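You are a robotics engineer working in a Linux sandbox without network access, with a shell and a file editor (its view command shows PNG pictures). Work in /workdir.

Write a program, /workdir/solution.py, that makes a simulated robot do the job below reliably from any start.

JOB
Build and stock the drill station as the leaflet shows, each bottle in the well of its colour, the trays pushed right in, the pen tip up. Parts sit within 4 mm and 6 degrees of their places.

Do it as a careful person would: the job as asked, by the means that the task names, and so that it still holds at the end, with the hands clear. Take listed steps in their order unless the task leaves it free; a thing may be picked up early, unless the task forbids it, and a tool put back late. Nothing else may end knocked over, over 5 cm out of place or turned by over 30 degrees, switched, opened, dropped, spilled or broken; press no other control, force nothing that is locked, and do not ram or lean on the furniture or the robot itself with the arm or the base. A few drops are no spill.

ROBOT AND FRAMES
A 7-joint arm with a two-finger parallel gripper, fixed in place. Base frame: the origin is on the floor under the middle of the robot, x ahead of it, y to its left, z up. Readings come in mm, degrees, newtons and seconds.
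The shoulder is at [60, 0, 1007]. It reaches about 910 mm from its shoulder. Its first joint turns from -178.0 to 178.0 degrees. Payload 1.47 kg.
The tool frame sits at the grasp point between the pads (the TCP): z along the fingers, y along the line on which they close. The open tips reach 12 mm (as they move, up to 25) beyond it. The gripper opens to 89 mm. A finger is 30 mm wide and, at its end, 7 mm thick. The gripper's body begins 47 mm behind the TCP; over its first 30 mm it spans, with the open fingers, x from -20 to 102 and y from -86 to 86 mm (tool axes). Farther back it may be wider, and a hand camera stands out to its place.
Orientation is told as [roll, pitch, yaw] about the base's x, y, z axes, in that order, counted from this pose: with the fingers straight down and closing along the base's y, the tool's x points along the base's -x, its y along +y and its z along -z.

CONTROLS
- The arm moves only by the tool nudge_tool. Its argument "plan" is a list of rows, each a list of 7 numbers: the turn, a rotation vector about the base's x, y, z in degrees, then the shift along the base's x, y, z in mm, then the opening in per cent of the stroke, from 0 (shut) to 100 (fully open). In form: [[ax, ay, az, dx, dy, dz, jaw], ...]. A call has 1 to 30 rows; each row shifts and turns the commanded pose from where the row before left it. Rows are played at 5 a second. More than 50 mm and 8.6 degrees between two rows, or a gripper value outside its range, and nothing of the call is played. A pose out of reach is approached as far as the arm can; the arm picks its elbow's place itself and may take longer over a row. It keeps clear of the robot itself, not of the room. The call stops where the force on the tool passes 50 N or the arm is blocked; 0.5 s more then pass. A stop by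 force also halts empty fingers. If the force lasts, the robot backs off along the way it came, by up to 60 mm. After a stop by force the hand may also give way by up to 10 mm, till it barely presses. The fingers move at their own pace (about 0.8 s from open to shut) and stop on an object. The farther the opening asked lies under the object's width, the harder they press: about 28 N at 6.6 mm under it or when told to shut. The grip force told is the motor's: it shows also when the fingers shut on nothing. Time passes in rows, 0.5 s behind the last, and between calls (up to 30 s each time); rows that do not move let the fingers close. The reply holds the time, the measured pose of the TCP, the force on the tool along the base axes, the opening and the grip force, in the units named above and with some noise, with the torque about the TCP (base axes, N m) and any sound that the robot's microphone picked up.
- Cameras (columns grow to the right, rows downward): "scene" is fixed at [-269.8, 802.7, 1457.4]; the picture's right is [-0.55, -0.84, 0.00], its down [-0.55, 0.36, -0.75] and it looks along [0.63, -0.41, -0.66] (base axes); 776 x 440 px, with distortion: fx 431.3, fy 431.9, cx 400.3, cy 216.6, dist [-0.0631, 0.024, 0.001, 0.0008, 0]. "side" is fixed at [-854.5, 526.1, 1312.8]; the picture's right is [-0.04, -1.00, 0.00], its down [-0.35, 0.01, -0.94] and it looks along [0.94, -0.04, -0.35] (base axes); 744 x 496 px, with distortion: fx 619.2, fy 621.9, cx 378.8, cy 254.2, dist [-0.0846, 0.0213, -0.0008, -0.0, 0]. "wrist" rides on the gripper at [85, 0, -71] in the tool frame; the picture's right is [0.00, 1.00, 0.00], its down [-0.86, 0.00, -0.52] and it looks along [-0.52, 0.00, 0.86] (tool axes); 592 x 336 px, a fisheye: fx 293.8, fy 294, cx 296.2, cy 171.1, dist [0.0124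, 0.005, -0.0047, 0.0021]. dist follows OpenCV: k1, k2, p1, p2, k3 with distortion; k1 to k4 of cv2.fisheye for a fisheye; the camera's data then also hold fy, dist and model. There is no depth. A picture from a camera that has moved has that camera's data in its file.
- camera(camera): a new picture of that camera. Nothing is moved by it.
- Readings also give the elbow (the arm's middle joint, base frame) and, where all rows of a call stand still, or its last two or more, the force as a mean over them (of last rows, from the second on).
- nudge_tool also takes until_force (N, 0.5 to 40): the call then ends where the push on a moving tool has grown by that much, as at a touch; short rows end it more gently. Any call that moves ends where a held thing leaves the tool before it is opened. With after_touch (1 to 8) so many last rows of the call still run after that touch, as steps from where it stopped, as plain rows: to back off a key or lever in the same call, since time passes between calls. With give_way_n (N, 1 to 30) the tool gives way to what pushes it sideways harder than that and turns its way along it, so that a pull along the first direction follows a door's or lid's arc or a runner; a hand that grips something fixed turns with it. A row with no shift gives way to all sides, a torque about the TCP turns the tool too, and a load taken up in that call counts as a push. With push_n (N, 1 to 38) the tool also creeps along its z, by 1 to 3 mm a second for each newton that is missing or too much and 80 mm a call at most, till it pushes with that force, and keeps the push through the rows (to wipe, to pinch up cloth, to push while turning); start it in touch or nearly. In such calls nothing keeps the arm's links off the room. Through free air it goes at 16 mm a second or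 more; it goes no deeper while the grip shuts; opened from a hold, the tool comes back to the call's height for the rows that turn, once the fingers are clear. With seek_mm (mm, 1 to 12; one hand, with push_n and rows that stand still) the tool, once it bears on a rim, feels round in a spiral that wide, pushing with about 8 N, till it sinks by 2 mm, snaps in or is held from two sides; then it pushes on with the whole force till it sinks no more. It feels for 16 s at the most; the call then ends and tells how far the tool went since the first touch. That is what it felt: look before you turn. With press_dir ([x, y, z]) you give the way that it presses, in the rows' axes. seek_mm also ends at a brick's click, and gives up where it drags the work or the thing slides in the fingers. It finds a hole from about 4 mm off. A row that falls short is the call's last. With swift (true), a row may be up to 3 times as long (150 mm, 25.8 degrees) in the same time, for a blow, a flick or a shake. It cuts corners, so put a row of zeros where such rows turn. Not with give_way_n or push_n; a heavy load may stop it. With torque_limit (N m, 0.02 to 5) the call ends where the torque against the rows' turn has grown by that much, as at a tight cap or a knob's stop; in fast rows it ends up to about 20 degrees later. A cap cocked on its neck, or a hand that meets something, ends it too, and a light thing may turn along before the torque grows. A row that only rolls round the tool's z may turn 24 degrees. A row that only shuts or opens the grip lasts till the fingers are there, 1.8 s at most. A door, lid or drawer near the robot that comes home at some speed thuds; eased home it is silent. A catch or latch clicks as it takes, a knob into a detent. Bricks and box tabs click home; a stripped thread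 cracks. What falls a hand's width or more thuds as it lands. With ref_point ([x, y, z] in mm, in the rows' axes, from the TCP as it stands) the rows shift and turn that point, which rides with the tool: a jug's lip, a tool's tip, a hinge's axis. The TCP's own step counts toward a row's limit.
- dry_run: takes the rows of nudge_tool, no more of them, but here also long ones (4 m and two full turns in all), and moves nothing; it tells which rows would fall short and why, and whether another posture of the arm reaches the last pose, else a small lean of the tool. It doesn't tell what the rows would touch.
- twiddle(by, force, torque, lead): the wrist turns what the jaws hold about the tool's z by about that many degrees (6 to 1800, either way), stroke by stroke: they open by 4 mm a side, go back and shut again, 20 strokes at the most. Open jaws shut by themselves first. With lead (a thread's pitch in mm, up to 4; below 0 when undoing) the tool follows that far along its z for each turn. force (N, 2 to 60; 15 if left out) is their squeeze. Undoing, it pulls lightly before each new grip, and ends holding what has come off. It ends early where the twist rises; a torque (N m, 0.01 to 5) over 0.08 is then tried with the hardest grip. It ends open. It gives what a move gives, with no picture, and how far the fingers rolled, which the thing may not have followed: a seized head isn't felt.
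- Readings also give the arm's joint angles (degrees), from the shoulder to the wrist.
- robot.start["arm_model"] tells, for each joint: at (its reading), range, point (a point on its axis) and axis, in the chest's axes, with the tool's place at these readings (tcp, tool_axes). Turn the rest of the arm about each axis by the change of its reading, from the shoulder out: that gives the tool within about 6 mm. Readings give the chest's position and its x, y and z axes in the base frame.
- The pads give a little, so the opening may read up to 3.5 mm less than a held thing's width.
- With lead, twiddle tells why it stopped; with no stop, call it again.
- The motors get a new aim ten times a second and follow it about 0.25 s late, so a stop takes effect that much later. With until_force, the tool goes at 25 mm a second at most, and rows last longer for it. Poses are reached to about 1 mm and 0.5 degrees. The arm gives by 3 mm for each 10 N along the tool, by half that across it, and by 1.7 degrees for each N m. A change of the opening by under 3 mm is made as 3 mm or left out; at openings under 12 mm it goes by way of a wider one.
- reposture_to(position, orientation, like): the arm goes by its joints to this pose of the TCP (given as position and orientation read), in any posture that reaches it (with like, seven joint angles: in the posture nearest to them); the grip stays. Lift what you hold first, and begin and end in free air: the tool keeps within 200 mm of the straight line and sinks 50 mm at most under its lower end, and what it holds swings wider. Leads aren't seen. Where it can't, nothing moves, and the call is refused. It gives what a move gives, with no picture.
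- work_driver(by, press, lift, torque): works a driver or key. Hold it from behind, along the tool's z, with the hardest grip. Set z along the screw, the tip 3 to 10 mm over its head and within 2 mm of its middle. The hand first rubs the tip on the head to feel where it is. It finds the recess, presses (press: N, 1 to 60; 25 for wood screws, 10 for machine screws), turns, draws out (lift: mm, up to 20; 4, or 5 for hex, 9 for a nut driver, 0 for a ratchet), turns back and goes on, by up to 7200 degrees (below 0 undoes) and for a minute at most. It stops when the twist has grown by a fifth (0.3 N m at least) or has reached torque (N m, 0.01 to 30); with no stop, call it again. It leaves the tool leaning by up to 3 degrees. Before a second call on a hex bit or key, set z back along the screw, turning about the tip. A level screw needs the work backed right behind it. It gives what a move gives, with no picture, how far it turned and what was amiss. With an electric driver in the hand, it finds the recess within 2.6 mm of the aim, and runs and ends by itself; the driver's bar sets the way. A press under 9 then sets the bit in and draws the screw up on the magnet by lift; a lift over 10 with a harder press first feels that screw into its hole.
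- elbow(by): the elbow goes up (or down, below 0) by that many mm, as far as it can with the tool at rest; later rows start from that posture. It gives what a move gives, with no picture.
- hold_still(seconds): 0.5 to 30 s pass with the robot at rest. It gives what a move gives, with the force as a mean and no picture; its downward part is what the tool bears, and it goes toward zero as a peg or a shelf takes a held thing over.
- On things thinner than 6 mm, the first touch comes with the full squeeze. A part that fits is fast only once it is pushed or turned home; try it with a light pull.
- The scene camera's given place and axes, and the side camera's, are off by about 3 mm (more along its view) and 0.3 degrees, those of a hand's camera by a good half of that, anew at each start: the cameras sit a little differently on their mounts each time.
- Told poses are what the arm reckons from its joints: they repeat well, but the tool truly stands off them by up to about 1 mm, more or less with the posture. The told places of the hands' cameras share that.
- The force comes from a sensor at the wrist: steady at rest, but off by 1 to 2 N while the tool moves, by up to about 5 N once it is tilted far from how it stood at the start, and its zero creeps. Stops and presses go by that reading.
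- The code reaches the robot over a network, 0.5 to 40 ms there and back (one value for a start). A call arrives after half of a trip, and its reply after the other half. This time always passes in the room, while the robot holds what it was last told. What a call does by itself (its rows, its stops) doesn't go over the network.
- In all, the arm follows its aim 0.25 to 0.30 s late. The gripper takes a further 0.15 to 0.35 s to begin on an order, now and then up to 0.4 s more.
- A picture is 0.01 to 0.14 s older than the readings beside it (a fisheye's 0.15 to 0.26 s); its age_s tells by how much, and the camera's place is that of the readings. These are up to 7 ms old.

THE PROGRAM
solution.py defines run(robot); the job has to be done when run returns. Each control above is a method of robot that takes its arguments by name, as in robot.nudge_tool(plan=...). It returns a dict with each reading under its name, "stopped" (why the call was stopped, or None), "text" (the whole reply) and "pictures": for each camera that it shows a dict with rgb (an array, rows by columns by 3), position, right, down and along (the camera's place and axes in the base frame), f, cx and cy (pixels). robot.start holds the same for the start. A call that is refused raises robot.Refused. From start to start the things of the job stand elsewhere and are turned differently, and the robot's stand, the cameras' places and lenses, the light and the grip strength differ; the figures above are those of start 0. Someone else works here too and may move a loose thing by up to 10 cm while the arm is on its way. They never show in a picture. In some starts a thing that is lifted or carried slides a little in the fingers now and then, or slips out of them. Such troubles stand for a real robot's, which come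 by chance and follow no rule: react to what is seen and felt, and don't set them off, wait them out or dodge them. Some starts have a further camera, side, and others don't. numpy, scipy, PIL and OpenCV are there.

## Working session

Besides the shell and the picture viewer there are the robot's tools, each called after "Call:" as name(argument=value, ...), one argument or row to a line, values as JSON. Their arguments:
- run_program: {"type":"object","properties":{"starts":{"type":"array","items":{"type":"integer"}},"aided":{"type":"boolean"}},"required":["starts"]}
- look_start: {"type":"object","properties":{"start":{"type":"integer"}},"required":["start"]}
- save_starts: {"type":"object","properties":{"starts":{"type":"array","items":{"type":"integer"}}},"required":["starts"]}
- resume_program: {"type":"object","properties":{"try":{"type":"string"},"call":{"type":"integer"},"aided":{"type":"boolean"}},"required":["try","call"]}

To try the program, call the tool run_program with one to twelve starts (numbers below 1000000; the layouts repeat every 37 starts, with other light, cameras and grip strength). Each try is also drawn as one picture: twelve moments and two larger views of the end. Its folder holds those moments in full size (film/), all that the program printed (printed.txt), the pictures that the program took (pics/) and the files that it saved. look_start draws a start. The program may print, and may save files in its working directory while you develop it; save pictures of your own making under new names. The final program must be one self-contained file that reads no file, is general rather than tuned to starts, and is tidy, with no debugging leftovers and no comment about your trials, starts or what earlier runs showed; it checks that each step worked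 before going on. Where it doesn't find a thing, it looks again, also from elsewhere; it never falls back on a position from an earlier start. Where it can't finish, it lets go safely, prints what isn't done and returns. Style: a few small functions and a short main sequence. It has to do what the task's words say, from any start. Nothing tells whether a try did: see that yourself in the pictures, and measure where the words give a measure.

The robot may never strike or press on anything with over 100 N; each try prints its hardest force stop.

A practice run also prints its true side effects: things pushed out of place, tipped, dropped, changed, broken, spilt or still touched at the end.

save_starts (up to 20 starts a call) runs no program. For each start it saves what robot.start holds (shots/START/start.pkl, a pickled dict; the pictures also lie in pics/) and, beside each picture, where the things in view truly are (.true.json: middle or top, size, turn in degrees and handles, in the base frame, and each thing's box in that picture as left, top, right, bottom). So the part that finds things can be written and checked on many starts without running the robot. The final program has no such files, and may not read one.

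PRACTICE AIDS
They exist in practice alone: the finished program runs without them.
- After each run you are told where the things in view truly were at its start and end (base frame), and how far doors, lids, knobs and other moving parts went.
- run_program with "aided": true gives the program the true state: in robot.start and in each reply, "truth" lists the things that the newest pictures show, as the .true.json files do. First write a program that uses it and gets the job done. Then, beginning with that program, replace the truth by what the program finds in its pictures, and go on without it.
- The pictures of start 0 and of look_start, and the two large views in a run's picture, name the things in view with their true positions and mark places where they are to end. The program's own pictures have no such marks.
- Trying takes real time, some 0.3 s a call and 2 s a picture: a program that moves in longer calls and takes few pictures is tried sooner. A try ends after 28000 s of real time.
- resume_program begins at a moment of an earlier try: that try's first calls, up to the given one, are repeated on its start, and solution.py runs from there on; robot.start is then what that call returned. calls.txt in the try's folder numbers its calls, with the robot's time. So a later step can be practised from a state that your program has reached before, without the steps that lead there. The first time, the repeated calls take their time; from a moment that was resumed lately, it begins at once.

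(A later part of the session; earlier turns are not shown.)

Call:
run_program(
  starts=[201,208,59,214,215,216,217,218,219,220,221,222],
  aided=true,
)

```text
start 201: the program ran to its end; ended at 1830 s after 1296 calls; force stops 0; side effects: none; picture: runs/033_start201/film.png
truly, at the start (base frame, mm): station base middle [473.0, -7.0, 751.0], turned -86.0 degrees; railed tower side middle [552.0, -214.0, 806.0], turned -91.0 degrees; railed tower side middle [550.0, -274.0, 806.0], turned -91.0 degrees; tower back middle [549.0, -341.0, 801.0], turned -91.0 degrees; tower roof middle [416.0, -235.0, 756.0], turned -91.0 degrees; blue tower tray middle [529.0, 205.0, 752.0], turned 112.0 degrees; pink tower tray middle [363.0, 295.0, 752.0], turned -90.0 degrees; yellow tower tray middle [518.0, 295.0, 752.0], turned -90.0 degrees; teal tower tray middle [333.0, 207.0, 752.0], turned 112.0 degrees; red drill bottle middle [364.0, 449.0, 754.0], turned 177.0 degrees; orange drill bottle middle [328.0, -451.0, 754.0], turned -4.0 degrees; yellow drill bottle middle [566.0, 446.0, 754.0], turned 178.0 degrees; green drill bottle middle [339.0, -343.0, 771.0], turned -105.0 degrees; teal drill bottle middle [330.0, 375.0, 771.0], turned -90.0 degrees; blue drill bottle middle [423.0, -399.0, 771.0], turned -26.0 degrees; purple drill bottle middle [449.0, -328.0, 771.0], turned -91.0 degrees
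truly, at the end (base frame, mm): station base middle [473.0, -7.0, 751.0], turned -86.0 degrees; railed tower side middle [468.0, -37.0, 806.0], turned 94.0 degrees; railed tower side middle [463.0, 23.0, 806.0], turned -86.0 degrees; tower back middle [518.0, -3.0, 802.0], turned -86.0 degrees; tower roof middle [466.0, -7.0, 866.0], turned 94.0 degrees; blue tower tray middle [455.0, -8.0, 779.0], turned -86.0 degrees; pink tower tray middle [455.0, -7.0, 800.0], turned -86.0 degrees; yellow tower tray middle [455.0, -7.0, 821.0], turned -85.0 degrees; teal tower tray middle [455.0, -7.0, 842.0], turned -86.0 degrees; red drill bottle middle [466.0, 114.0, 771.0], turned -83.0 degrees; orange drill bottle middle [470.0, 69.0, 771.0], turned -165.0 degrees; yellow drill bottle middle [480.0, -82.0, 771.0], turned -157.0 degrees; green drill bottle middle [484.0, -127.0, 771.0], turned -2.0 degrees; teal drill bottle middle [422.0, 111.0, 771.0], turned -132.0 degrees; blue drill bottle middle [424.0, 66.0, 771.0], turned 105.0 degrees; purple drill bottle middle [436.0, -85.0, 771.0], turned -12.0 degrees
the blue bottle slipped out of the fingers
the pink tray has shifted in the fingers
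the pink tray does not go in
the pink tray has shifted in the fingers
the pink tray has shifted in the fingers
the pink tray does not go in
the pink tray has shifted in the fingers
the pink tray has shifted in the fingers
the wax pot is not where it was
not done: nothing

start 208: the program ran to its end; ended at 1134 s after 900 calls; force stops 0; side effects: none; picture: runs/033_start208/film.png
truly, at the start (base frame, mm): station base middle [424.0, 488.0, 751.0], turned -45.0 degrees; railed tower side middle [597.0, 381.0, 806.0], turned -44.0 degrees; railed tower side middle [641.0, 340.0, 806.0], turned -44.0 degrees; tower back middle [689.0, 293.0, 801.0], turned -44.0 degrees; tower roof middle [522.0, 266.0, 756.0], turned -44.0 degrees; blue tower tray middle [299.0, 634.0, 752.0], turned 133.0 degrees; pink tower tray middle [94.0, 601.0, 752.0], turned -48.0 degrees; yellow tower tray middle [209.0, 705.0, 752.0], turned -48.0 degrees; teal tower tray middle [153.0, 535.0, 752.0], turned -48.0 degrees; red drill bottle middle [68.0, 685.0, 771.0], turned -48.0 degrees; orange drill bottle middle [591.0, 81.0, 771.0], turned -97.0 degrees; yellow drill bottle middle [168.0, 801.0, 771.0], turned -20.0 degrees; green drill bottle middle [499.0, 161.0, 771.0], turned -25.0 degrees; teal drill bottle middle [20.0, 666.0, 771.0], turned -42.0 degrees; blue drill bottle middle [687.0, 196.0, 771.0], turned -95.0 degrees; purple drill bottle middle [612.0, 228.0, 771.0], turned -44.0 degrees
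truly, at the end (base frame, mm): station base middle [424.0, 488.0, 751.0], turned -45.0 degrees; railed tower side middle [398.0, 504.0, 806.0], turned -45.0 degrees; railed tower side middle [440.0, 461.0, 806.0], turned 135.0 degrees; tower back middle [456.0, 520.0, 801.0], turned -45.0 degrees; tower roof middle [419.0, 483.0, 866.0], turned -45.0 degrees; blue tower tray middle [411.0, 475.0, 779.0], turned -45.0 degrees; pink tower tray middle [411.0, 475.0, 800.0], turned -45.0 degrees; yellow tower tray middle [411.0, 474.0, 821.0], turned -45.0 degrees; teal tower tray middle [411.0, 474.0, 842.0], turned -45.0 degrees; red drill bottle middle [340.0, 574.0, 771.0], turned -162.0 degrees; orange drill bottle middle [372.0, 543.0, 771.0], turned -127.0 degrees; yellow drill bottle middle [480.0, 436.0, 771.0], turned -141.0 degrees; green drill bottle middle [511.0, 403.0, 771.0], turned -86.0 degrees; teal drill bottle middle [308.0, 544.0, 771.0], turned 17.0 degrees; blue drill bottle middle [340.0, 511.0, 771.0], turned -52.0 degrees; purple drill bottle middle [448.0, 404.0, 771.0], turned -17.0 degrees
not done: nothing

start 59: the program ran to its end; ended at 1170 s after 928 calls; force stops 0; side effects: none; picture: runs/033_start59/film.png
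truly, at the start (base frame, mm): station base middle [437.0, 485.0, 751.0], turned -46.0 degrees; railed tower side middle [607.0, 369.0, 806.0], turned -45.0 degrees; railed tower side middle [649.0, 327.0, 806.0], turned -45.0 degrees; tower back middle [697.0, 279.0, 801.0], turned -45.0 degrees; tower roof middle [529.0, 256.0, 756.0], turned -45.0 degrees; blue tower tray middle [290.0, 675.0, 752.0], turned -38.0 degrees; pink tower tray middle [86.0, 584.0, 752.0], turned 145.0 degrees; yellow tower tray middle [220.0, 729.0, 752.0], turned -38.0 degrees; teal tower tray middle [184.0, 510.0, 752.0], turned -18.0 degrees; red drill bottle middle [60.0, 693.0, 771.0], turned 18.0 degrees; orange drill bottle middle [583.0, 76.0, 771.0], turned 134.0 degrees; yellow drill bottle middle [171.0, 795.0, 771.0], turned -38.0 degrees; green drill bottle middle [608.0, 167.0, 771.0], turned -46.0 degrees; teal drill bottle middle [42.0, 629.0, 771.0], turned -38.0 degrees; blue drill bottle middle [716.0, 137.0, 754.0], turned -142.0 degrees; purple drill bottle middle [639.0, 250.0, 771.0], turned -98.0 degrees
truly, at the end (base frame, mm): station base middle [437.0, 485.0, 751.0], turned -46.0 degrees; railed tower side middle [411.0, 502.0, 806.0], turned -46.0 degrees; railed tower side middle [453.0, 458.0, 806.0], turned 134.0 degrees; tower back middle [470.0, 517.0, 802.0], turned -46.0 degrees; tower roof middle [432.0, 480.0, 866.0], turned -46.0 degrees; blue tower tray middle [424.0, 473.0, 779.0], turned -45.0 degrees; pink tower tray middle [425.0, 473.0, 800.0], turned -46.0 degrees; yellow tower tray middle [424.0, 473.0, 821.0], turned -46.0 degrees; teal tower tray middle [423.0, 473.0, 842.0], turned -46.0 degrees; red drill bottle middle [354.0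, 574.0, 771.0], turned -16.0 degrees; orange drill bottle middle [386.0, 542.0, 771.0], turned 153.0 degrees; yellow drill bottle middle [492.0, 433.0, 771.0], turned -158.0 degrees; green drill bottle middle [524.0, 400.0, 771.0], turned -91.0 degrees; teal drill bottle middle [322.0, 542.0, 771.0], turned -86.0 degrees; blue drill bottle middle [353.0, 510.0, 771.0], turned -35.0 degrees; purple drill bottle middle [460.0, 401.0, 771.0], turned 25.0 degrees
not done: nothing

start 214: the program ran to its end; ended at 1194 s after 925 calls; force stops 0; side effects: none; picture: runs/033_start214/film.png
truly, at the start (base frame, mm): station base middle [371.0, 441.0, 751.0], turned -49.0 degrees; railed tower side middle [571.0, 334.0, 806.0], turned -45.0 degrees; railed tower side middle [614.0, 291.0, 806.0], turned -45.0 degrees; tower back middle [661.0, 244.0, 801.0], turned -45.0 degrees; tower roof middle [467.0, 190.0, 756.0], turned -135.0 degrees; blue tower tray middle [248.0, 615.0, 752.0], turned -50.0 degrees; pink tower tray middle [72.0, 582.0, 752.0], turned -50.0 degrees; yellow tower tray middle [191.0, 682.0, 752.0], turned -50.0 degrees; teal tower tray middle [124.0, 463.0, 752.0], turned -125.0 degrees; red drill bottle middle [49.0, 667.0, 771.0], turned -50.0 degrees; orange drill bottle middle [591.0, 7.0, 754.0], turned -134.0 degrees; yellow drill bottle middle [133.0, 783.0, 771.0], turned 19.0 degrees; green drill bottle middle [537.0, 134.0, 771.0], turned -45.0 degrees; teal drill bottle middle [-4.0, 622.0, 771.0], turned -50.0 degrees; blue drill bottle middle [613.0, 104.0, 771.0], turned 96.0 degrees; purple drill bottle middle [608.0, 197.0, 771.0], turned 75.0 degrees
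truly, at the end (base frame, mm): station base middle [371.0, 441.0, 751.0], turned -49.0 degrees; railed tower side middle [346.0, 459.0, 806.0], turned -49.0 degrees; railed tower side middle [385.0, 413.0, 806.0], turned 131.0 degrees; tower back middle [407.0, 472.0, 802.0], turned -49.0 degrees; tower roof middle [365.0, 435.0, 866.0], turned 131.0 degrees; blue tower tray middle [358.0, 430.0, 779.0], turned -49.0 degrees; pink tower tray middle [358.0, 430.0, 800.0], turned -49.0 degrees; yellow tower tray middle [357.0, 428.0, 821.0], turned -49.0 degrees; teal tower tray middle [358.0, 429.0, 842.0], turned -50.0 degrees; red drill bottle middle [295.0, 534.0, 771.0], turned -151.0 degrees; orange drill bottle middle [323.0, 500.0, 771.0], turned -60.0 degrees; yellow drill bottle middle [423.0, 385.0, 771.0], turned 67.0 degrees; green drill bottle middle [452.0, 351.0, 771.0], turned -105.0 degrees; teal drill bottle middle [260.0, 505.0, 771.0], turned 15.0 degrees; blue drill bottle middle [289.0, 470.0, 771.0], turned 158.0 degrees; purple drill bottle middle [389.0, 356.0, 771.0], turned 44.0 degrees
the blue tray has shifted in the fingers
the yellow tray slipped out of the fingers
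not done: nothing

start 215: the program ran to its end; ended at 1316 s after 825 calls; force stops 0; side effects: none; picture: runs/033_start215/film.png
truly, at the start (base frame, mm): station base middle [482.0, 392.0, 751.0], turned -43.0 degrees; railed tower side middle [677.0, 298.0, 806.0], turned -45.0 degrees; railed tower side middle [720.0, 256.0, 806.0], turned -45.0 degrees; tower back middle [767.0, 209.0, 801.0], turned -45.0 degrees; tower roof middle [600.0, 185.0, 756.0], turned -45.0 degrees; blue tower tray middle [355.0, 564.0, 752.0], turned -46.0 degrees; pink tower tray middle [182.0, 520.0, 752.0], turned -46.0 degrees; yellow tower tray middle [294.0, 628.0, 752.0], turned -46.0 degrees; teal tower tray middle [265.0, 382.0, 750.0], turned -124.0 degrees; red drill bottle middle [150.0, 620.0, 771.0], turned 132.0 degrees; orange drill bottle middle [665.0, 7.0, 771.0], turned 10.0 degrees; yellow drill bottle middle [254.0, 734.0, 771.0], turned 38.0 degrees; green drill bottle middle [563.0, 98.0, 771.0], turned -137.0 degrees; teal drill bottle middle [92.0, 569.0, 771.0], turned 90.0 degrees; blue drill bottle middle [760.0, 98.0, 771.0], turned 134.0 degrees; purple drill bottle middle [716.0, 159.0, 771.0], turned 162.0 degrees
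truly, at the end (base frame, mm): station base middle [482.0, 392.0, 751.0], turned -43.0 degrees; railed tower side middle [455.0, 406.0, 806.0], turned -43.0 degrees; railed tower side middle [499.0, 365.0, 807.0], turned 137.0 degrees; tower back middle [513.0, 424.0, 801.0], turned -43.0 degrees; tower roof middle [477.0, 386.0, 866.0], turned -43.0 degrees; blue tower tray middle [430.0, 292.0, 800.0], turned 4.0 degrees; pink tower tray middle [182.0, 520.0, 752.0], turned -46.0 degrees; yellow tower tray middle [294.0, 628.0, 752.0], turned -46.0 degrees; teal tower tray middle [265.0, 382.0, 750.0], turned -124.0 degrees; red drill bottle middle [396.0, 476.0, 771.0], turned -171.0 degrees; orange drill bottle middle [429.0, 446.0, 771.0], turned 140.0 degrees; yellow drill bottle middle [539.0, 341.0, 771.0], turned -5.0 degrees; green drill bottle middle [571.0, 311.0, 771.0], turned -40.0 degrees; teal drill bottle middle [365.0, 443.0, 771.0], turned 68.0 degrees; blue drill bottle middle [397.0, 413.0, 771.0], turned -167.0 degrees; purple drill bottle middle [508.0, 308.0, 771.0], turned 178.0 degrees
the blue tray slipped out of the fingers
the blue tray is not where it was
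the blue tray is not where it was
the blue tray was not found
the blue tray was not found
giving up at the blue tray
not done: blue tray, pink tray, yellow tray, teal tray, pen, wax pot

start 216: the program ran to its end; ended at 1191 s after 997 calls; force stops 0; side effects: none; picture: runs/033_start216/film.png
truly, at the start (base frame, mm): station base middle [460.0, 382.0, 751.0], turned -45.0 degrees; railed tower side middle [642.0, 263.0, 806.0], turned -45.0 degrees; railed tower side middle [684.0, 221.0, 806.0], turned -45.0 degrees; tower back middle [732.0, 173.0, 801.0], turned -45.0 degrees; tower roof middle [564.0, 150.0, 756.0], turned -45.0 degrees; blue tower tray middle [326.0, 548.0, 752.0], turned -45.0 degrees; pink tower tray middle [154.0, 501.0, 752.0], turned -45.0 degrees; yellow tower tray middle [264.0, 610.0, 752.0], turned -45.0 degrees; teal tower tray middle [228.0, 388.0, 751.0], turned 131.0 degrees; red drill bottle middle [48.0, 612.0, 754.0], turned 54.0 degrees; orange drill bottle middle [695.0, 35.0, 771.0], turned -74.0 degrees; yellow drill bottle middle [188.0, 684.0, 771.0], turned 107.0 degrees; green drill bottle middle [608.0, 64.0, 771.0], turned -45.0 degrees; teal drill bottle middle [64.0, 529.0, 771.0], turned 125.0 degrees; blue drill bottle middle [747.0, 70.0, 771.0], turned 10.0 degrees; purple drill bottle middle [654.0, 110.0, 771.0], turned -45.0 degrees
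truly, at the end (base frame, mm): station base middle [460.0, 382.0, 751.0], turned -45.0 degrees; railed tower side middle [433.0, 398.0, 806.0], turned -45.0 degrees; railed tower side middle [475.0, 355.0, 806.0], turned 135.0 degrees; tower back middle [493.0, 415.0, 802.0], turned -45.0 degrees; tower roof middle [455.0, 377.0, 866.0], turned -45.0 degrees; blue tower tray middle [447.0, 370.0, 779.0], turned -45.0 degrees; pink tower tray middle [448.0, 370.0, 800.0], turned -45.0 degrees; yellow tower tray middle [446.0, 370.0, 821.0], turned -45.0 degrees; teal tower tray middle [447.0, 370.0, 842.0], turned -45.0 degrees; red drill bottle middle [376.0, 468.0, 771.0], turned -50.0 degrees; orange drill bottle middle [408.0, 437.0, 771.0], turned -11.0 degrees; yellow drill bottle middle [515.0, 329.0, 771.0], turned 59.0 degrees; green drill bottle middle [547.0, 298.0, 771.0], turned 15.0 degrees; teal drill bottle middle [344.0, 437.0, 771.0], turned 93.0 degrees; blue drill bottle middle [376.0, 405.0, 771.0], turned 52.0 degrees; purple drill bottle middle [484.0, 298.0, 771.0], turned 6.0 degrees
the yellow bottle is not where it was
the right side slipped out of the fingers
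not done: nothing

start 217: the program ran to its end; ended at 1117 s after 897 calls; force stops 0; side effects: none; picture: runs/033_start217/film.png
truly, at the start (base frame, mm): station base middle [495.0, 415.0, 751.0], turned -41.0 degrees; railed tower side middle [677.0, 298.0, 806.0], turned -45.0 degrees; railed tower side middle [720.0, 256.0, 806.0], turned -45.0 degrees; tower back middle [767.0, 209.0, 801.0], turned -45.0 degrees; tower roof middle [600.0, 185.0, 756.0], turned -45.0 degrees; blue tower tray middle [361.0, 583.0, 752.0], turned -45.0 degrees; pink tower tray middle [199.0, 493.0, 752.0], turned -135.0 degrees; yellow tower tray middle [305.0, 631.0, 752.0], turned 135.0 degrees; teal tower tray middle [284.0, 365.0, 749.0], turned 58.0 degrees; red drill bottle middle [195.0, 612.0, 771.0], turned 139.0 degrees; orange drill bottle middle [706.0, 57.0, 771.0], turned 180.0 degrees; yellow drill bottle middle [272.0, 694.0, 771.0], turned 95.0 degrees; green drill bottle middle [563.0, 95.0, 771.0], turned 176.0 degrees; teal drill bottle middle [110.0, 602.0, 771.0], turned -118.0 degrees; blue drill bottle middle [742.0, 98.0, 771.0], turned 75.0 degrees; purple drill bottle middle [673.0, 148.0, 771.0], turned 66.0 degrees
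truly, at the end (base frame, mm): station base middle [495.0, 415.0, 751.0], turned -41.0 degrees; railed tower side middle [467.0, 429.0, 806.0], turned -41.0 degrees; railed tower side middle [512.0, 389.0, 806.0], turned 139.0 degrees; tower back middle [524.0, 449.0, 801.0], turned -41.0 degrees; tower roof middle [490.0, 409.0, 866.0], turned -41.0 degrees; blue tower tray middle [483.0, 402.0, 779.0], turned -41.0 degrees; pink tower tray middle [483.0, 401.0, 800.0], turned -41.0 degrees; yellow tower tray middle [482.0, 401.0, 821.0], turned -41.0 degrees; teal tower tray middle [482.0, 401.0, 842.0], turned -41.0 degrees; red drill bottle middle [405.0, 496.0, 771.0], turned 123.0 degrees; orange drill bottle middle [439.0, 467.0, 771.0], turned -107.0 degrees; yellow drill bottle middle [553.0, 366.0, 771.0], turned 52.0 degrees; green drill bottle middle [588.0, 337.0, 771.0], turned -121.0 degrees; teal drill bottle middle [376.0, 462.0, 771.0], turned -150.0 degrees; blue drill bottle middle [409.0, 432.0, 771.0], turned 154.0 degrees; purple drill bottle middle [524.0, 333.0, 771.0], turned 76.0 degrees
not done: nothing

start 218: the program ran to its end; ended at 1094 s after 902 calls; force stops 0; side effects: none; picture: runs/033_start218/film.png
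truly, at the start (base frame, mm): station base middle [409.0, 336.0, 751.0], turned -38.0 degrees; railed tower side middle [604.0, 224.0, 806.0], turned -45.0 degrees; railed tower side middle [647.0, 182.0, 806.0], turned -45.0 degrees; tower back middle [695.0, 135.0, 801.0], turned -45.0 degrees; tower roof middle [527.0, 111.0, 756.0], turned -45.0 degrees; blue tower tray middle [291.0, 513.0, 752.0], turned -45.0 degrees; pink tower tray middle [119.0, 465.0, 752.0], turned -45.0 degrees; yellow tower tray middle [228.0, 575.0, 752.0], turned -45.0 degrees; teal tower tray middle [178.0, 326.0, 751.0], turned -154.0 degrees; red drill bottle middle [56.0, 490.0, 771.0], turned 92.0 degrees; orange drill bottle middle [615.0, -19.0, 771.0], turned -45.0 degrees; yellow drill bottle middle [163.0, 680.0, 771.0], turned 167.0 degrees; green drill bottle middle [590.0, 60.0, 771.0], turned 100.0 degrees; teal drill bottle middle [8.0, 514.0, 771.0], turned -50.0 degrees; blue drill bottle middle [682.0, 7.0, 771.0], turned -15.0 degrees; purple drill bottle middle [671.0, 70.0, 771.0], turned 109.0 degrees
truly, at the end (base frame, mm): station base middle [409.0, 336.0, 751.0], turned -38.0 degrees; railed tower side middle [381.0, 348.0, 806.0], turned -38.0 degrees; railed tower side middle [428.0, 311.0, 806.0], turned 142.0 degrees; tower back middle [437.0, 371.0, 801.0], turned -38.0 degrees; tower roof middle [405.0, 330.0, 866.0], turned 142.0 degrees; blue tower tray middle [398.0, 322.0, 779.0], turned -38.0 degrees; pink tower tray middle [398.0, 321.0, 800.0], turned -38.0 degrees; yellow tower tray middle [399.0, 321.0, 821.0], turned -38.0 degrees; teal tower tray middle [399.0, 320.0, 842.0], turned -38.0 degrees; red drill bottle middle [316.0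, 412.0, 771.0], turned 153.0 degrees; orange drill bottle middle [351.0, 385.0, 771.0], turned 91.0 degrees; yellow drill bottle middle [471.0, 291.0, 771.0], turned -147.0 degrees; green drill bottle middle [506.0, 263.0, 771.0], turned -143.0 degrees; teal drill bottle middle [288.0, 377.0, 771.0], turned -95.0 degrees; blue drill bottle middle [324.0, 349.0, 771.0], turned 41.0 degrees; purple drill bottle middle [443.0, 255.0, 771.0], turned 140.0 degrees
the fingers met something at the teal tray
the pen has shifted in the fingers
not done: nothing

start 219: the program ran to its end; ended at 1196 s after 925 calls; force stops 0; side effects: none; picture: runs/033_start219/film.png
truly, at the start (base frame, mm): station base middle [484.0, -12.0, 751.0], turned -86.0 degrees; railed tower side middle [550.0, -215.0, 806.0], turned -89.0 degrees; railed tower side middle [552.0, -275.0, 806.0], turned -89.0 degrees; tower back middle [553.0, -342.0, 801.0], turned -89.0 degrees; tower roof middle [349.0, -249.0, 756.0], turned 24.0 degrees; blue tower tray middle [518.0, 207.0, 752.0], turned -90.0 degrees; pink tower tray middle [318.0, 353.0, 752.0], turned 2.0 degrees; yellow tower tray middle [518.0, 295.0, 752.0], turned -90.0 degrees; teal tower tray middle [323.0, 189.0, 752.0], turned 23.0 degrees; red drill bottle middle [400.0, 375.0, 771.0], turned -90.0 degrees; orange drill bottle middle [379.0, -427.0, 771.0], turned -175.0 degrees; yellow drill bottle middle [531.0, 414.0, 771.0], turned 39.0 degrees; green drill bottle middle [392.0, -356.0, 771.0], turned 158.0 degrees; teal drill bottle middle [381.0, 447.0, 754.0], turned 176.0 degrees; blue drill bottle middle [494.0, -402.0, 771.0], turned 47.0 degrees; purple drill bottle middle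 [453.0, -334.0, 771.0], turned -89.0 degrees
truly, at the end (base frame, mm): station base middle [484.0, -12.0, 751.0], turned -86.0 degrees; railed tower side middle [474.0, 17.0, 806.0], turned -86.0 degrees; railed tower side middle [478.0, -42.0, 806.0], turned 95.0 degrees; tower back middle [531.0, -8.0, 802.0], turned -86.0 degrees; tower roof middle [477.0, -12.0, 866.0], turned 95.0 degrees; blue tower tray middle [467.0, -13.0, 779.0], turned -86.0 degrees; pink tower tray middle [466.0, -14.0, 800.0], turned -85.0 degrees; yellow tower tray middle [466.0, -13.0, 821.0], turned -85.0 degrees; teal tower tray middle [466.0, -13.0, 842.0], turned -86.0 degrees; red drill bottle middle [476.0, 109.0, 771.0], turned -172.0 degrees; orange drill bottle middle [480.0, 64.0, 771.0], turned -160.0 degrees; yellow drill bottle middle [492.0, -88.0, 771.0], turned -6.0 degrees; green drill bottle middle [495.0, -132.0, 771.0], turned -128.0 degrees; teal drill bottle middle [432.0, 106.0, 771.0], turned 62.0 degrees; blue drill bottle middle [435.0, 60.0, 771.0], turned 106.0 degrees; purple drill bottle middle [447.0, -91.0, 771.0], turned -42.0 degrees
the red bottle is not where it was
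not done: nothing

start 220: the program ran to its end; ended at 1161 s after 904 calls; force stops 0; side effects: none; picture: runs/033_start220/film.png
truly, at the start (base frame, mm): station base middle [400.0, 455.0, 751.0], turned -46.0 degrees; railed tower side middle [571.0, 334.0, 806.0], turned -45.0 degrees; railed tower side middle [614.0, 291.0, 806.0], turned -45.0 degrees; tower back middle [661.0, 244.0, 801.0], turned -45.0 degrees; tower roof middle [494.0, 221.0, 756.0], turned -45.0 degrees; blue tower tray middle [269.0, 616.0, 752.0], turned -46.0 degrees; pink tower tray middle [97.0, 571.0, 752.0], turned -46.0 degrees; yellow tower tray middle [219.0, 722.0, 752.0], turned -14.0 degrees; teal tower tray middle [158.0, 508.0, 752.0], turned -46.0 degrees; red drill bottle middle [61.0, 627.0, 771.0], turned -129.0 degrees; orange drill bottle middle [607.0, 81.0, 771.0], turned -20.0 degrees; yellow drill bottle middle [103.0, 789.0, 754.0], turned 55.0 degrees; green drill bottle middle [547.0, 111.0, 771.0], turned 14.0 degrees; teal drill bottle middle [17.0, 606.0, 771.0], turned -46.0 degrees; blue drill bottle middle [627.0, 136.0, 771.0], turned -45.0 degrees; purple drill bottle middle [576.0, 165.0, 771.0], turned -57.0 degrees
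truly, at the end (base frame, mm): station base middle [400.0, 455.0, 751.0], turned -46.0 degrees; railed tower side middle [373.0, 471.0, 806.0], turned -46.0 degrees; railed tower side middle [415.0, 428.0, 806.0], turned 134.0 degrees; tower back middle [432.0, 486.0, 802.0], turned -46.0 degrees; tower roof middle [394.0, 450.0, 866.0], turned -46.0 degrees; blue tower tray middle [387.0, 442.0, 779.0], turned -47.0 degrees; pink tower tray middle [387.0, 443.0, 800.0], turned -46.0 degrees; yellow tower tray middle [387.0, 442.0, 821.0], turned -46.0 degrees; teal tower tray middle [386.0, 442.0, 842.0], turned -46.0 degrees; red drill bottle middle [316.0, 544.0, 771.0], turned -128.0 degrees; orange drill bottle middle [348.0, 510.0, 771.0], turned 41.0 degrees; yellow drill bottle middle [454.0, 402.0, 771.0], turned -32.0 degrees; green drill bottle middle [486.0, 370.0, 771.0], turned 72.0 degrees; teal drill bottle middle [284.0, 511.0, 771.0], turned -81.0 degrees; blue drill bottle middle [317.0, 480.0, 771.0], turned 121.0 degrees; purple drill bottle middle [422.0, 371.0, 771.0], turned -26.0 degrees
the red bottle is not where it was
the yellow bottle has shifted in the fingers
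not done: nothing

start 221: the program ran to its end; ended at 1145 s after 924 calls; force stops 0; side effects: none; picture: runs/033_start221/film.png
truly, at the start (base frame, mm): station base middle [497.0, 429.0, 751.0], turned -46.0 degrees; railed tower side middle [681.0, 316.0, 806.0], turned -44.0 degrees; railed tower side middle [724.0, 275.0, 806.0], turned -44.0 degrees; tower back middle [772.0, 228.0, 801.0], turned -44.0 degrees; tower roof middle [605.0, 202.0, 756.0], turned -44.0 degrees; blue tower tray middle [361.0, 583.0, 752.0], turned -45.0 degrees; pink tower tray middle [190.0, 536.0, 752.0], turned -45.0 degrees; yellow tower tray middle [331.0, 702.0, 752.0], turned -29.0 degrees; teal tower tray middle [278.0, 424.0, 750.0], turned 137.0 degrees; red drill bottle middle [159.0, 619.0, 771.0], turned -45.0 degrees; orange drill bottle middle [702.0, 85.0, 771.0], turned 44.0 degrees; yellow drill bottle middle [255.0, 755.0, 771.0], turned 127.0 degrees; green drill bottle middle [549.0, 131.0, 771.0], turned 78.0 degrees; teal drill bottle middle [101.0, 602.0, 771.0], turned -11.0 degrees; blue drill bottle middle [742.0, 137.0, 771.0], turned -38.0 degrees; purple drill bottle middle [696.0, 163.0, 771.0], turned -44.0 degrees
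truly, at the end (base frame, mm): station base middle [497.0, 429.0, 751.0], turned -46.0 degrees; railed tower side middle [470.0, 446.0, 806.0], turned -46.0 degrees; railed tower side middle [512.0, 402.0, 806.0], turned 134.0 degrees; tower back middle [531.0, 462.0, 802.0], turned 134.0 degrees; tower roof middle [492.0, 424.0, 866.0], turned -46.0 degrees; blue tower tray middle [484.0, 418.0, 779.0], turned -46.0 degrees; pink tower tray middle [484.0, 417.0, 800.0], turned -45.0 degrees; yellow tower tray middle [483.0, 417.0, 821.0], turned -46.0 degrees; teal tower tray middle [483.0, 417.0, 842.0], turned -46.0 degrees; red drill bottle middle [414.0, 517.0, 771.0], turned -16.0 degrees; orange drill bottle middle [446.0, 485.0, 771.0], turned 168.0 degrees; yellow drill bottle middle [552.0, 377.0, 771.0], turned 17.0 degrees; green drill bottle middle [582.0, 344.0, 771.0], turned 119.0 degrees; teal drill bottle middle [381.0, 486.0, 771.0], turned -38.0 degrees; blue drill bottle middle [414.0, 454.0, 771.0], turned -11.0 degrees; purple drill bottle middle [519.0, 346.0, 771.0], turned -16.0 degrees
the orange bottle slipped out of the fingers
the pink bottle is not where it was
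the teal tray has shifted in the fingers
not done: nothing

start 222: the program ran to its end; ended at 1161 s after 924 calls; force stops 0; side effects: none; picture: runs/033_start222/film.png
truly, at the start (base frame, mm): station base middle [447.0, 462.0, 751.0], turned -40.0 degrees; railed tower side middle [642.0, 334.0, 806.0], turned -45.0 degrees; railed tower side middle [684.0, 291.0, 806.0], turned -45.0 degrees; tower back middle [732.0, 244.0, 801.0], turned -45.0 degrees; tower roof middle [503.0, 152.0, 756.0], turned -132.0 degrees; blue tower tray middle [301.0, 622.0, 752.0], turned -51.0 degrees; pink tower tray middle [125.0, 593.0, 752.0], turned -51.0 degrees; yellow tower tray middle [308.0, 731.0, 752.0], turned -50.0 degrees; teal tower tray middle [180.0, 524.0, 752.0], turned -51.0 degrees; red drill bottle middle [92.0, 666.0, 771.0], turned 132.0 degrees; orange drill bottle middle [652.0, 91.0, 771.0], turned -45.0 degrees; yellow drill bottle middle [213.0, 766.0, 771.0], turned -51.0 degrees; green drill bottle middle [608.0, 134.0, 771.0], turned -45.0 degrees; teal drill bottle middle [49.0, 635.0, 771.0], turned -51.0 degrees; blue drill bottle middle [783.0, 134.0, 754.0], turned 52.0 degrees; purple drill bottle middle [654.0, 180.0, 771.0], turned -45.0 degrees
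truly, at the end (base frame, mm): station base middle [447.0, 462.0, 751.0], turned -40.0 degrees; railed tower side middle [466.0, 437.0, 806.0], turned 140.0 degrees; railed tower side middle [419.0, 476.0, 806.0], turned -39.0 degrees; tower back middle [477.0, 499.0, 802.0], turned -40.0 degrees; tower roof middle [443.0, 456.0, 866.0], turned -39.0 degrees; blue tower tray middle [435.0, 450.0, 779.0], turned -40.0 degrees; pink tower tray middle [436.0, 449.0, 800.0], turned -39.0 degrees; yellow tower tray middle [436.0, 448.0, 821.0], turned -39.0 degrees; teal tower tray middle [437.0, 448.0, 842.0], turned -40.0 degrees; red drill bottle middle [356.0, 541.0, 771.0], turned -120.0 degrees; orange drill bottle middle [390.0, 512.0, 771.0], turned 78.0 degrees; yellow drill bottle middle [508.0, 416.0, 771.0], turned -9.0 degrees; green drill bottle middle [542.0, 387.0, 771.0], turned 63.0 degrees; teal drill bottle middle [327.0, 507.0, 771.0], turned -77.0 degrees; blue drill bottle middle [361.0, 477.0, 771.0], turned -173.0 degrees; purple drill bottle middle [479.0, 381.0, 771.0], turned 31.0 degrees
not done: nothing
```

```bash
cd /workdir; grep -nE "SETBACK|RAKE|PLAN blue tray|search blue tray|fit take blue tray" runs/033_start215/log.txt | cut -c1-200; ls runs/033_start215/pics | tail -3; cat t44.py t53.py
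```

```text
17:  38.2  search blue tray 9 ([-208.3, 98.0, -16.0], 'yaw -3 tilt 0.0 score 0.64')
513: 680.4 PLAN blue tray  lean 15/15 cost 10.7 w 13.8 [60.0, 23.0, 5.0, 116.0, -16.0, 27.0, -146.0] [108.0, -49.0, -62.0, 147.0, -54.0, 56.0, -146.0]
517: 688.4  fit take blue tray pic 69 score 0.59 d [-0.1, 1.2, 0.4] [0.0, -0.0, -0.2]
520: 692.0  fit take blue tray pic 70 score 0.60 d [-0.2, -0.3, -0.1] [0.0, 0.0, 0.3]
530: 705.1 SETBACK the blue tray slipped out of the fingers
537: 718.7  search blue tray 3 ([-227.2, 27.1, -5.0], 'yaw 28 tilt 180.0 score 0.91')
538: 718.7 PLAN blue tray PARK[46.0, -77.0, -11.0]up-1.0 lean 15/15 cost 20.4 w 56.0 [97.0, 25.0, -37.0, 113.0, 31.0, 35.0, 146.0] [136.0, 40.0, -104.0, 135.0, 52.0, 51.0, 150.0]
541: 752.6  fit take blue tray pic 74 score 0.89 d [-0.3, -0.1, -0.3] [-0.0, -0.0, 0.0]
544: 757.5  fit take blue tray pic 75 score 0.83 d [-0.3, 0.1, 0.3] [0.0, 0.0, -0.1]
577: 808.8  search blue tray 3 ([46.5, -78.0, -10.9], 'yaw -15 tilt 179.9 score 0.86')
578: 808.8 PLAN blue tray PARK[36.0, -108.0, -22.0]up0.0 lean 45/45 cost 22.1 w 56.0 [51.0, -11.0, 3.0, 158.0, 57.0, -19.0, -39.0] [17.0, 18.0, 1.0, 104.0, 38.0, 85.0, 48.0]
582: 844.4  fit take blue tray pic 80 score 0.91 d [-1.0, -0.8, -0.2] [-0.0, 0.0, 0.1]
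585: 853.1  fit take blue tray pic 81 score 0.90 d [0.0, -0.2, 0.1] [-0.0, -0.0, -0.1]
610: 900.0  search blue tray 3 ([35.8, -108.0, -22.0], 'yaw 86 tilt 90.0 score 0.61')
611: 900.0 PLAN blue tray  lean 50/40 cost 22.7 w 13.8 [62.0, 6.0, 2.0, 112.0, -48.0, 84.0, -57.0] [31.0, -16.0, -7.0, 148.0, -130.0, -17.0, 112.0]
614: 914.4  fit take blue tray pic 86 score 0.00 d [0.0, 0.0, 0.0] [0.0, 0.0, 0.0]
615: 914.4 SETBACK the blue tray is not where it was
622: 927.1  search blue tray 3 ([35.7, -108.0, -22.0], 'yaw 86 tilt 90.0 score 0.60')
623: 927.1 PLAN blue tray  lean 50/40 cost 22.5 w 13.8 [62.0, 6.0, 2.0, 113.0, -48.0, 84.0, -57.0] [31.0, -16.0, -7.0, 148.0, -130.0, -17.0, 112.0]
626: 940.5  fit take blue tray pic 90 score 0.00 d [0.0, 0.0, 0.0] [0.0, 0.0, 0.0]
627: 940.5 SETBACK the blue tray is not where it was
634: 952.4  search blue tray 3 False
637: 987.7  search blue tray 5 False
642:1033.9  search blue tray 9 False
646:1073.6  search blue tray 3 False
649:1108.9  search blue tray 5 False
654:1153.9  search blue tray 9 ([36.0, -107.2, 97.6], 'yaw -14 tilt 89.8 score 0.29')
655:1153.9 PLAN blue tray PARK[35.0, -111.0, 98.0]up0.0 lean 45/45 cost 19.4 w 56.0 [16.0, 19.0, 1.0, 105.0, 38.0, 84.0, 48.0] [24.0, -6.0, -4.0, 137.0, 59.0, 52.0, 67.0]
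658:1187.9  fit take blue tray pic 109 score 0.34 d [-0.1, -0.4, -0.4] [-0.0, 0.0, -2.9]
661:1194.6  fit take blue tray pic 110 score 0.32 d [0.2, 0.5, -0.1] [0.0, -0.0, 2.0]
681:1234.0  search blue tray 3 False
684:1269.4  search blue tray 5 False
689:1316.3  search blue tray 9 False
690:1316.3 SETBACK giving up at the blue tray
877_wrist.png
881_wrist.json
881_wrist.png
from dev import *
R=Run(sys.argv[1]); ims=[R.show(int(i),1) for i in sys.argv[2:]]
for im,i in zip(ims,sys.argv[2:]): cv2.putText(im,i,(5,20),0,.7,(255,255,0),2)
while len(ims)%2: ims.append(ims[0]*0)
save(np.vstack([np.hstack(ims[i:i+2]) for i in range(0,len(ims),2)]),'a.png') if 0 else cv2.imwrite('a.png',np.vstack([np.hstack(ims[i:i+2]) for i in range(0,len(ims),2)])[...,::-1])
from dev import *
import time
def loc(b,P): return (inv(b.base.pose)@P)[:3,3].round(1), round(angle(P[:3,2],UP),1)
def redo(run,pics,name,near,size=150):
    R=Run(run); b,N,S=rebuild(R,pics[-1]); p=N[name]; V=[R.view(i) for i in pics]
    for i in range(pics[0]):
        if p.slots and R.S[i]['poses'].get(name) is not None: p.berth=R.S[i]['poses'][name]; break
    p.pose=None; p.last_seen=carry(b.base.pose,np.array(near,float)); t=time.time()
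    area=shift(*p.last_seen[:2]-b.table[:2,3])@b.table
    r=b.search(p,V,area,(size,min(size,320)))
    print(run,name,r,r and (loc(b,p.pose),round(agreement(p,p.pose,V,b.scene(p)),2)),'%.0fs'%(time.time()-t),flush=True)
    return b,p,S[name],V
if __name__=='__main__':
    b,p,seat,V=redo('022_start11',[57,58,59],'left side',(210,40,0))
    if p.pose is not None:
        pl=Planner(b,p).move(seat); print(pl and (pl.cost,lean(pl.taking.tool),pl.seat is seat))
        cv2.imwrite('a.png',np.hstack([overlay(v,[(p,p.pose)],2,b.scene(p),40)[:330,:330] if 0 else cv2.resize(overlay(v,[(p,p.pose)],2,b.scene(p),40),(400,400)) for v in V])[...,::-1])
    redo('022_start16',[17,18,19],'red bottle',(30,-135,0))
    redo('022_start16',[12,13,14],'red bottle',(30,-135,0))
    R=Run('022_start6'); b,N,S=rebuild(R,97); print(misfit(b,N['pink tray'],S['pink tray'],[R.view(97)]),loc(b,N['pink tray'].pose))
```

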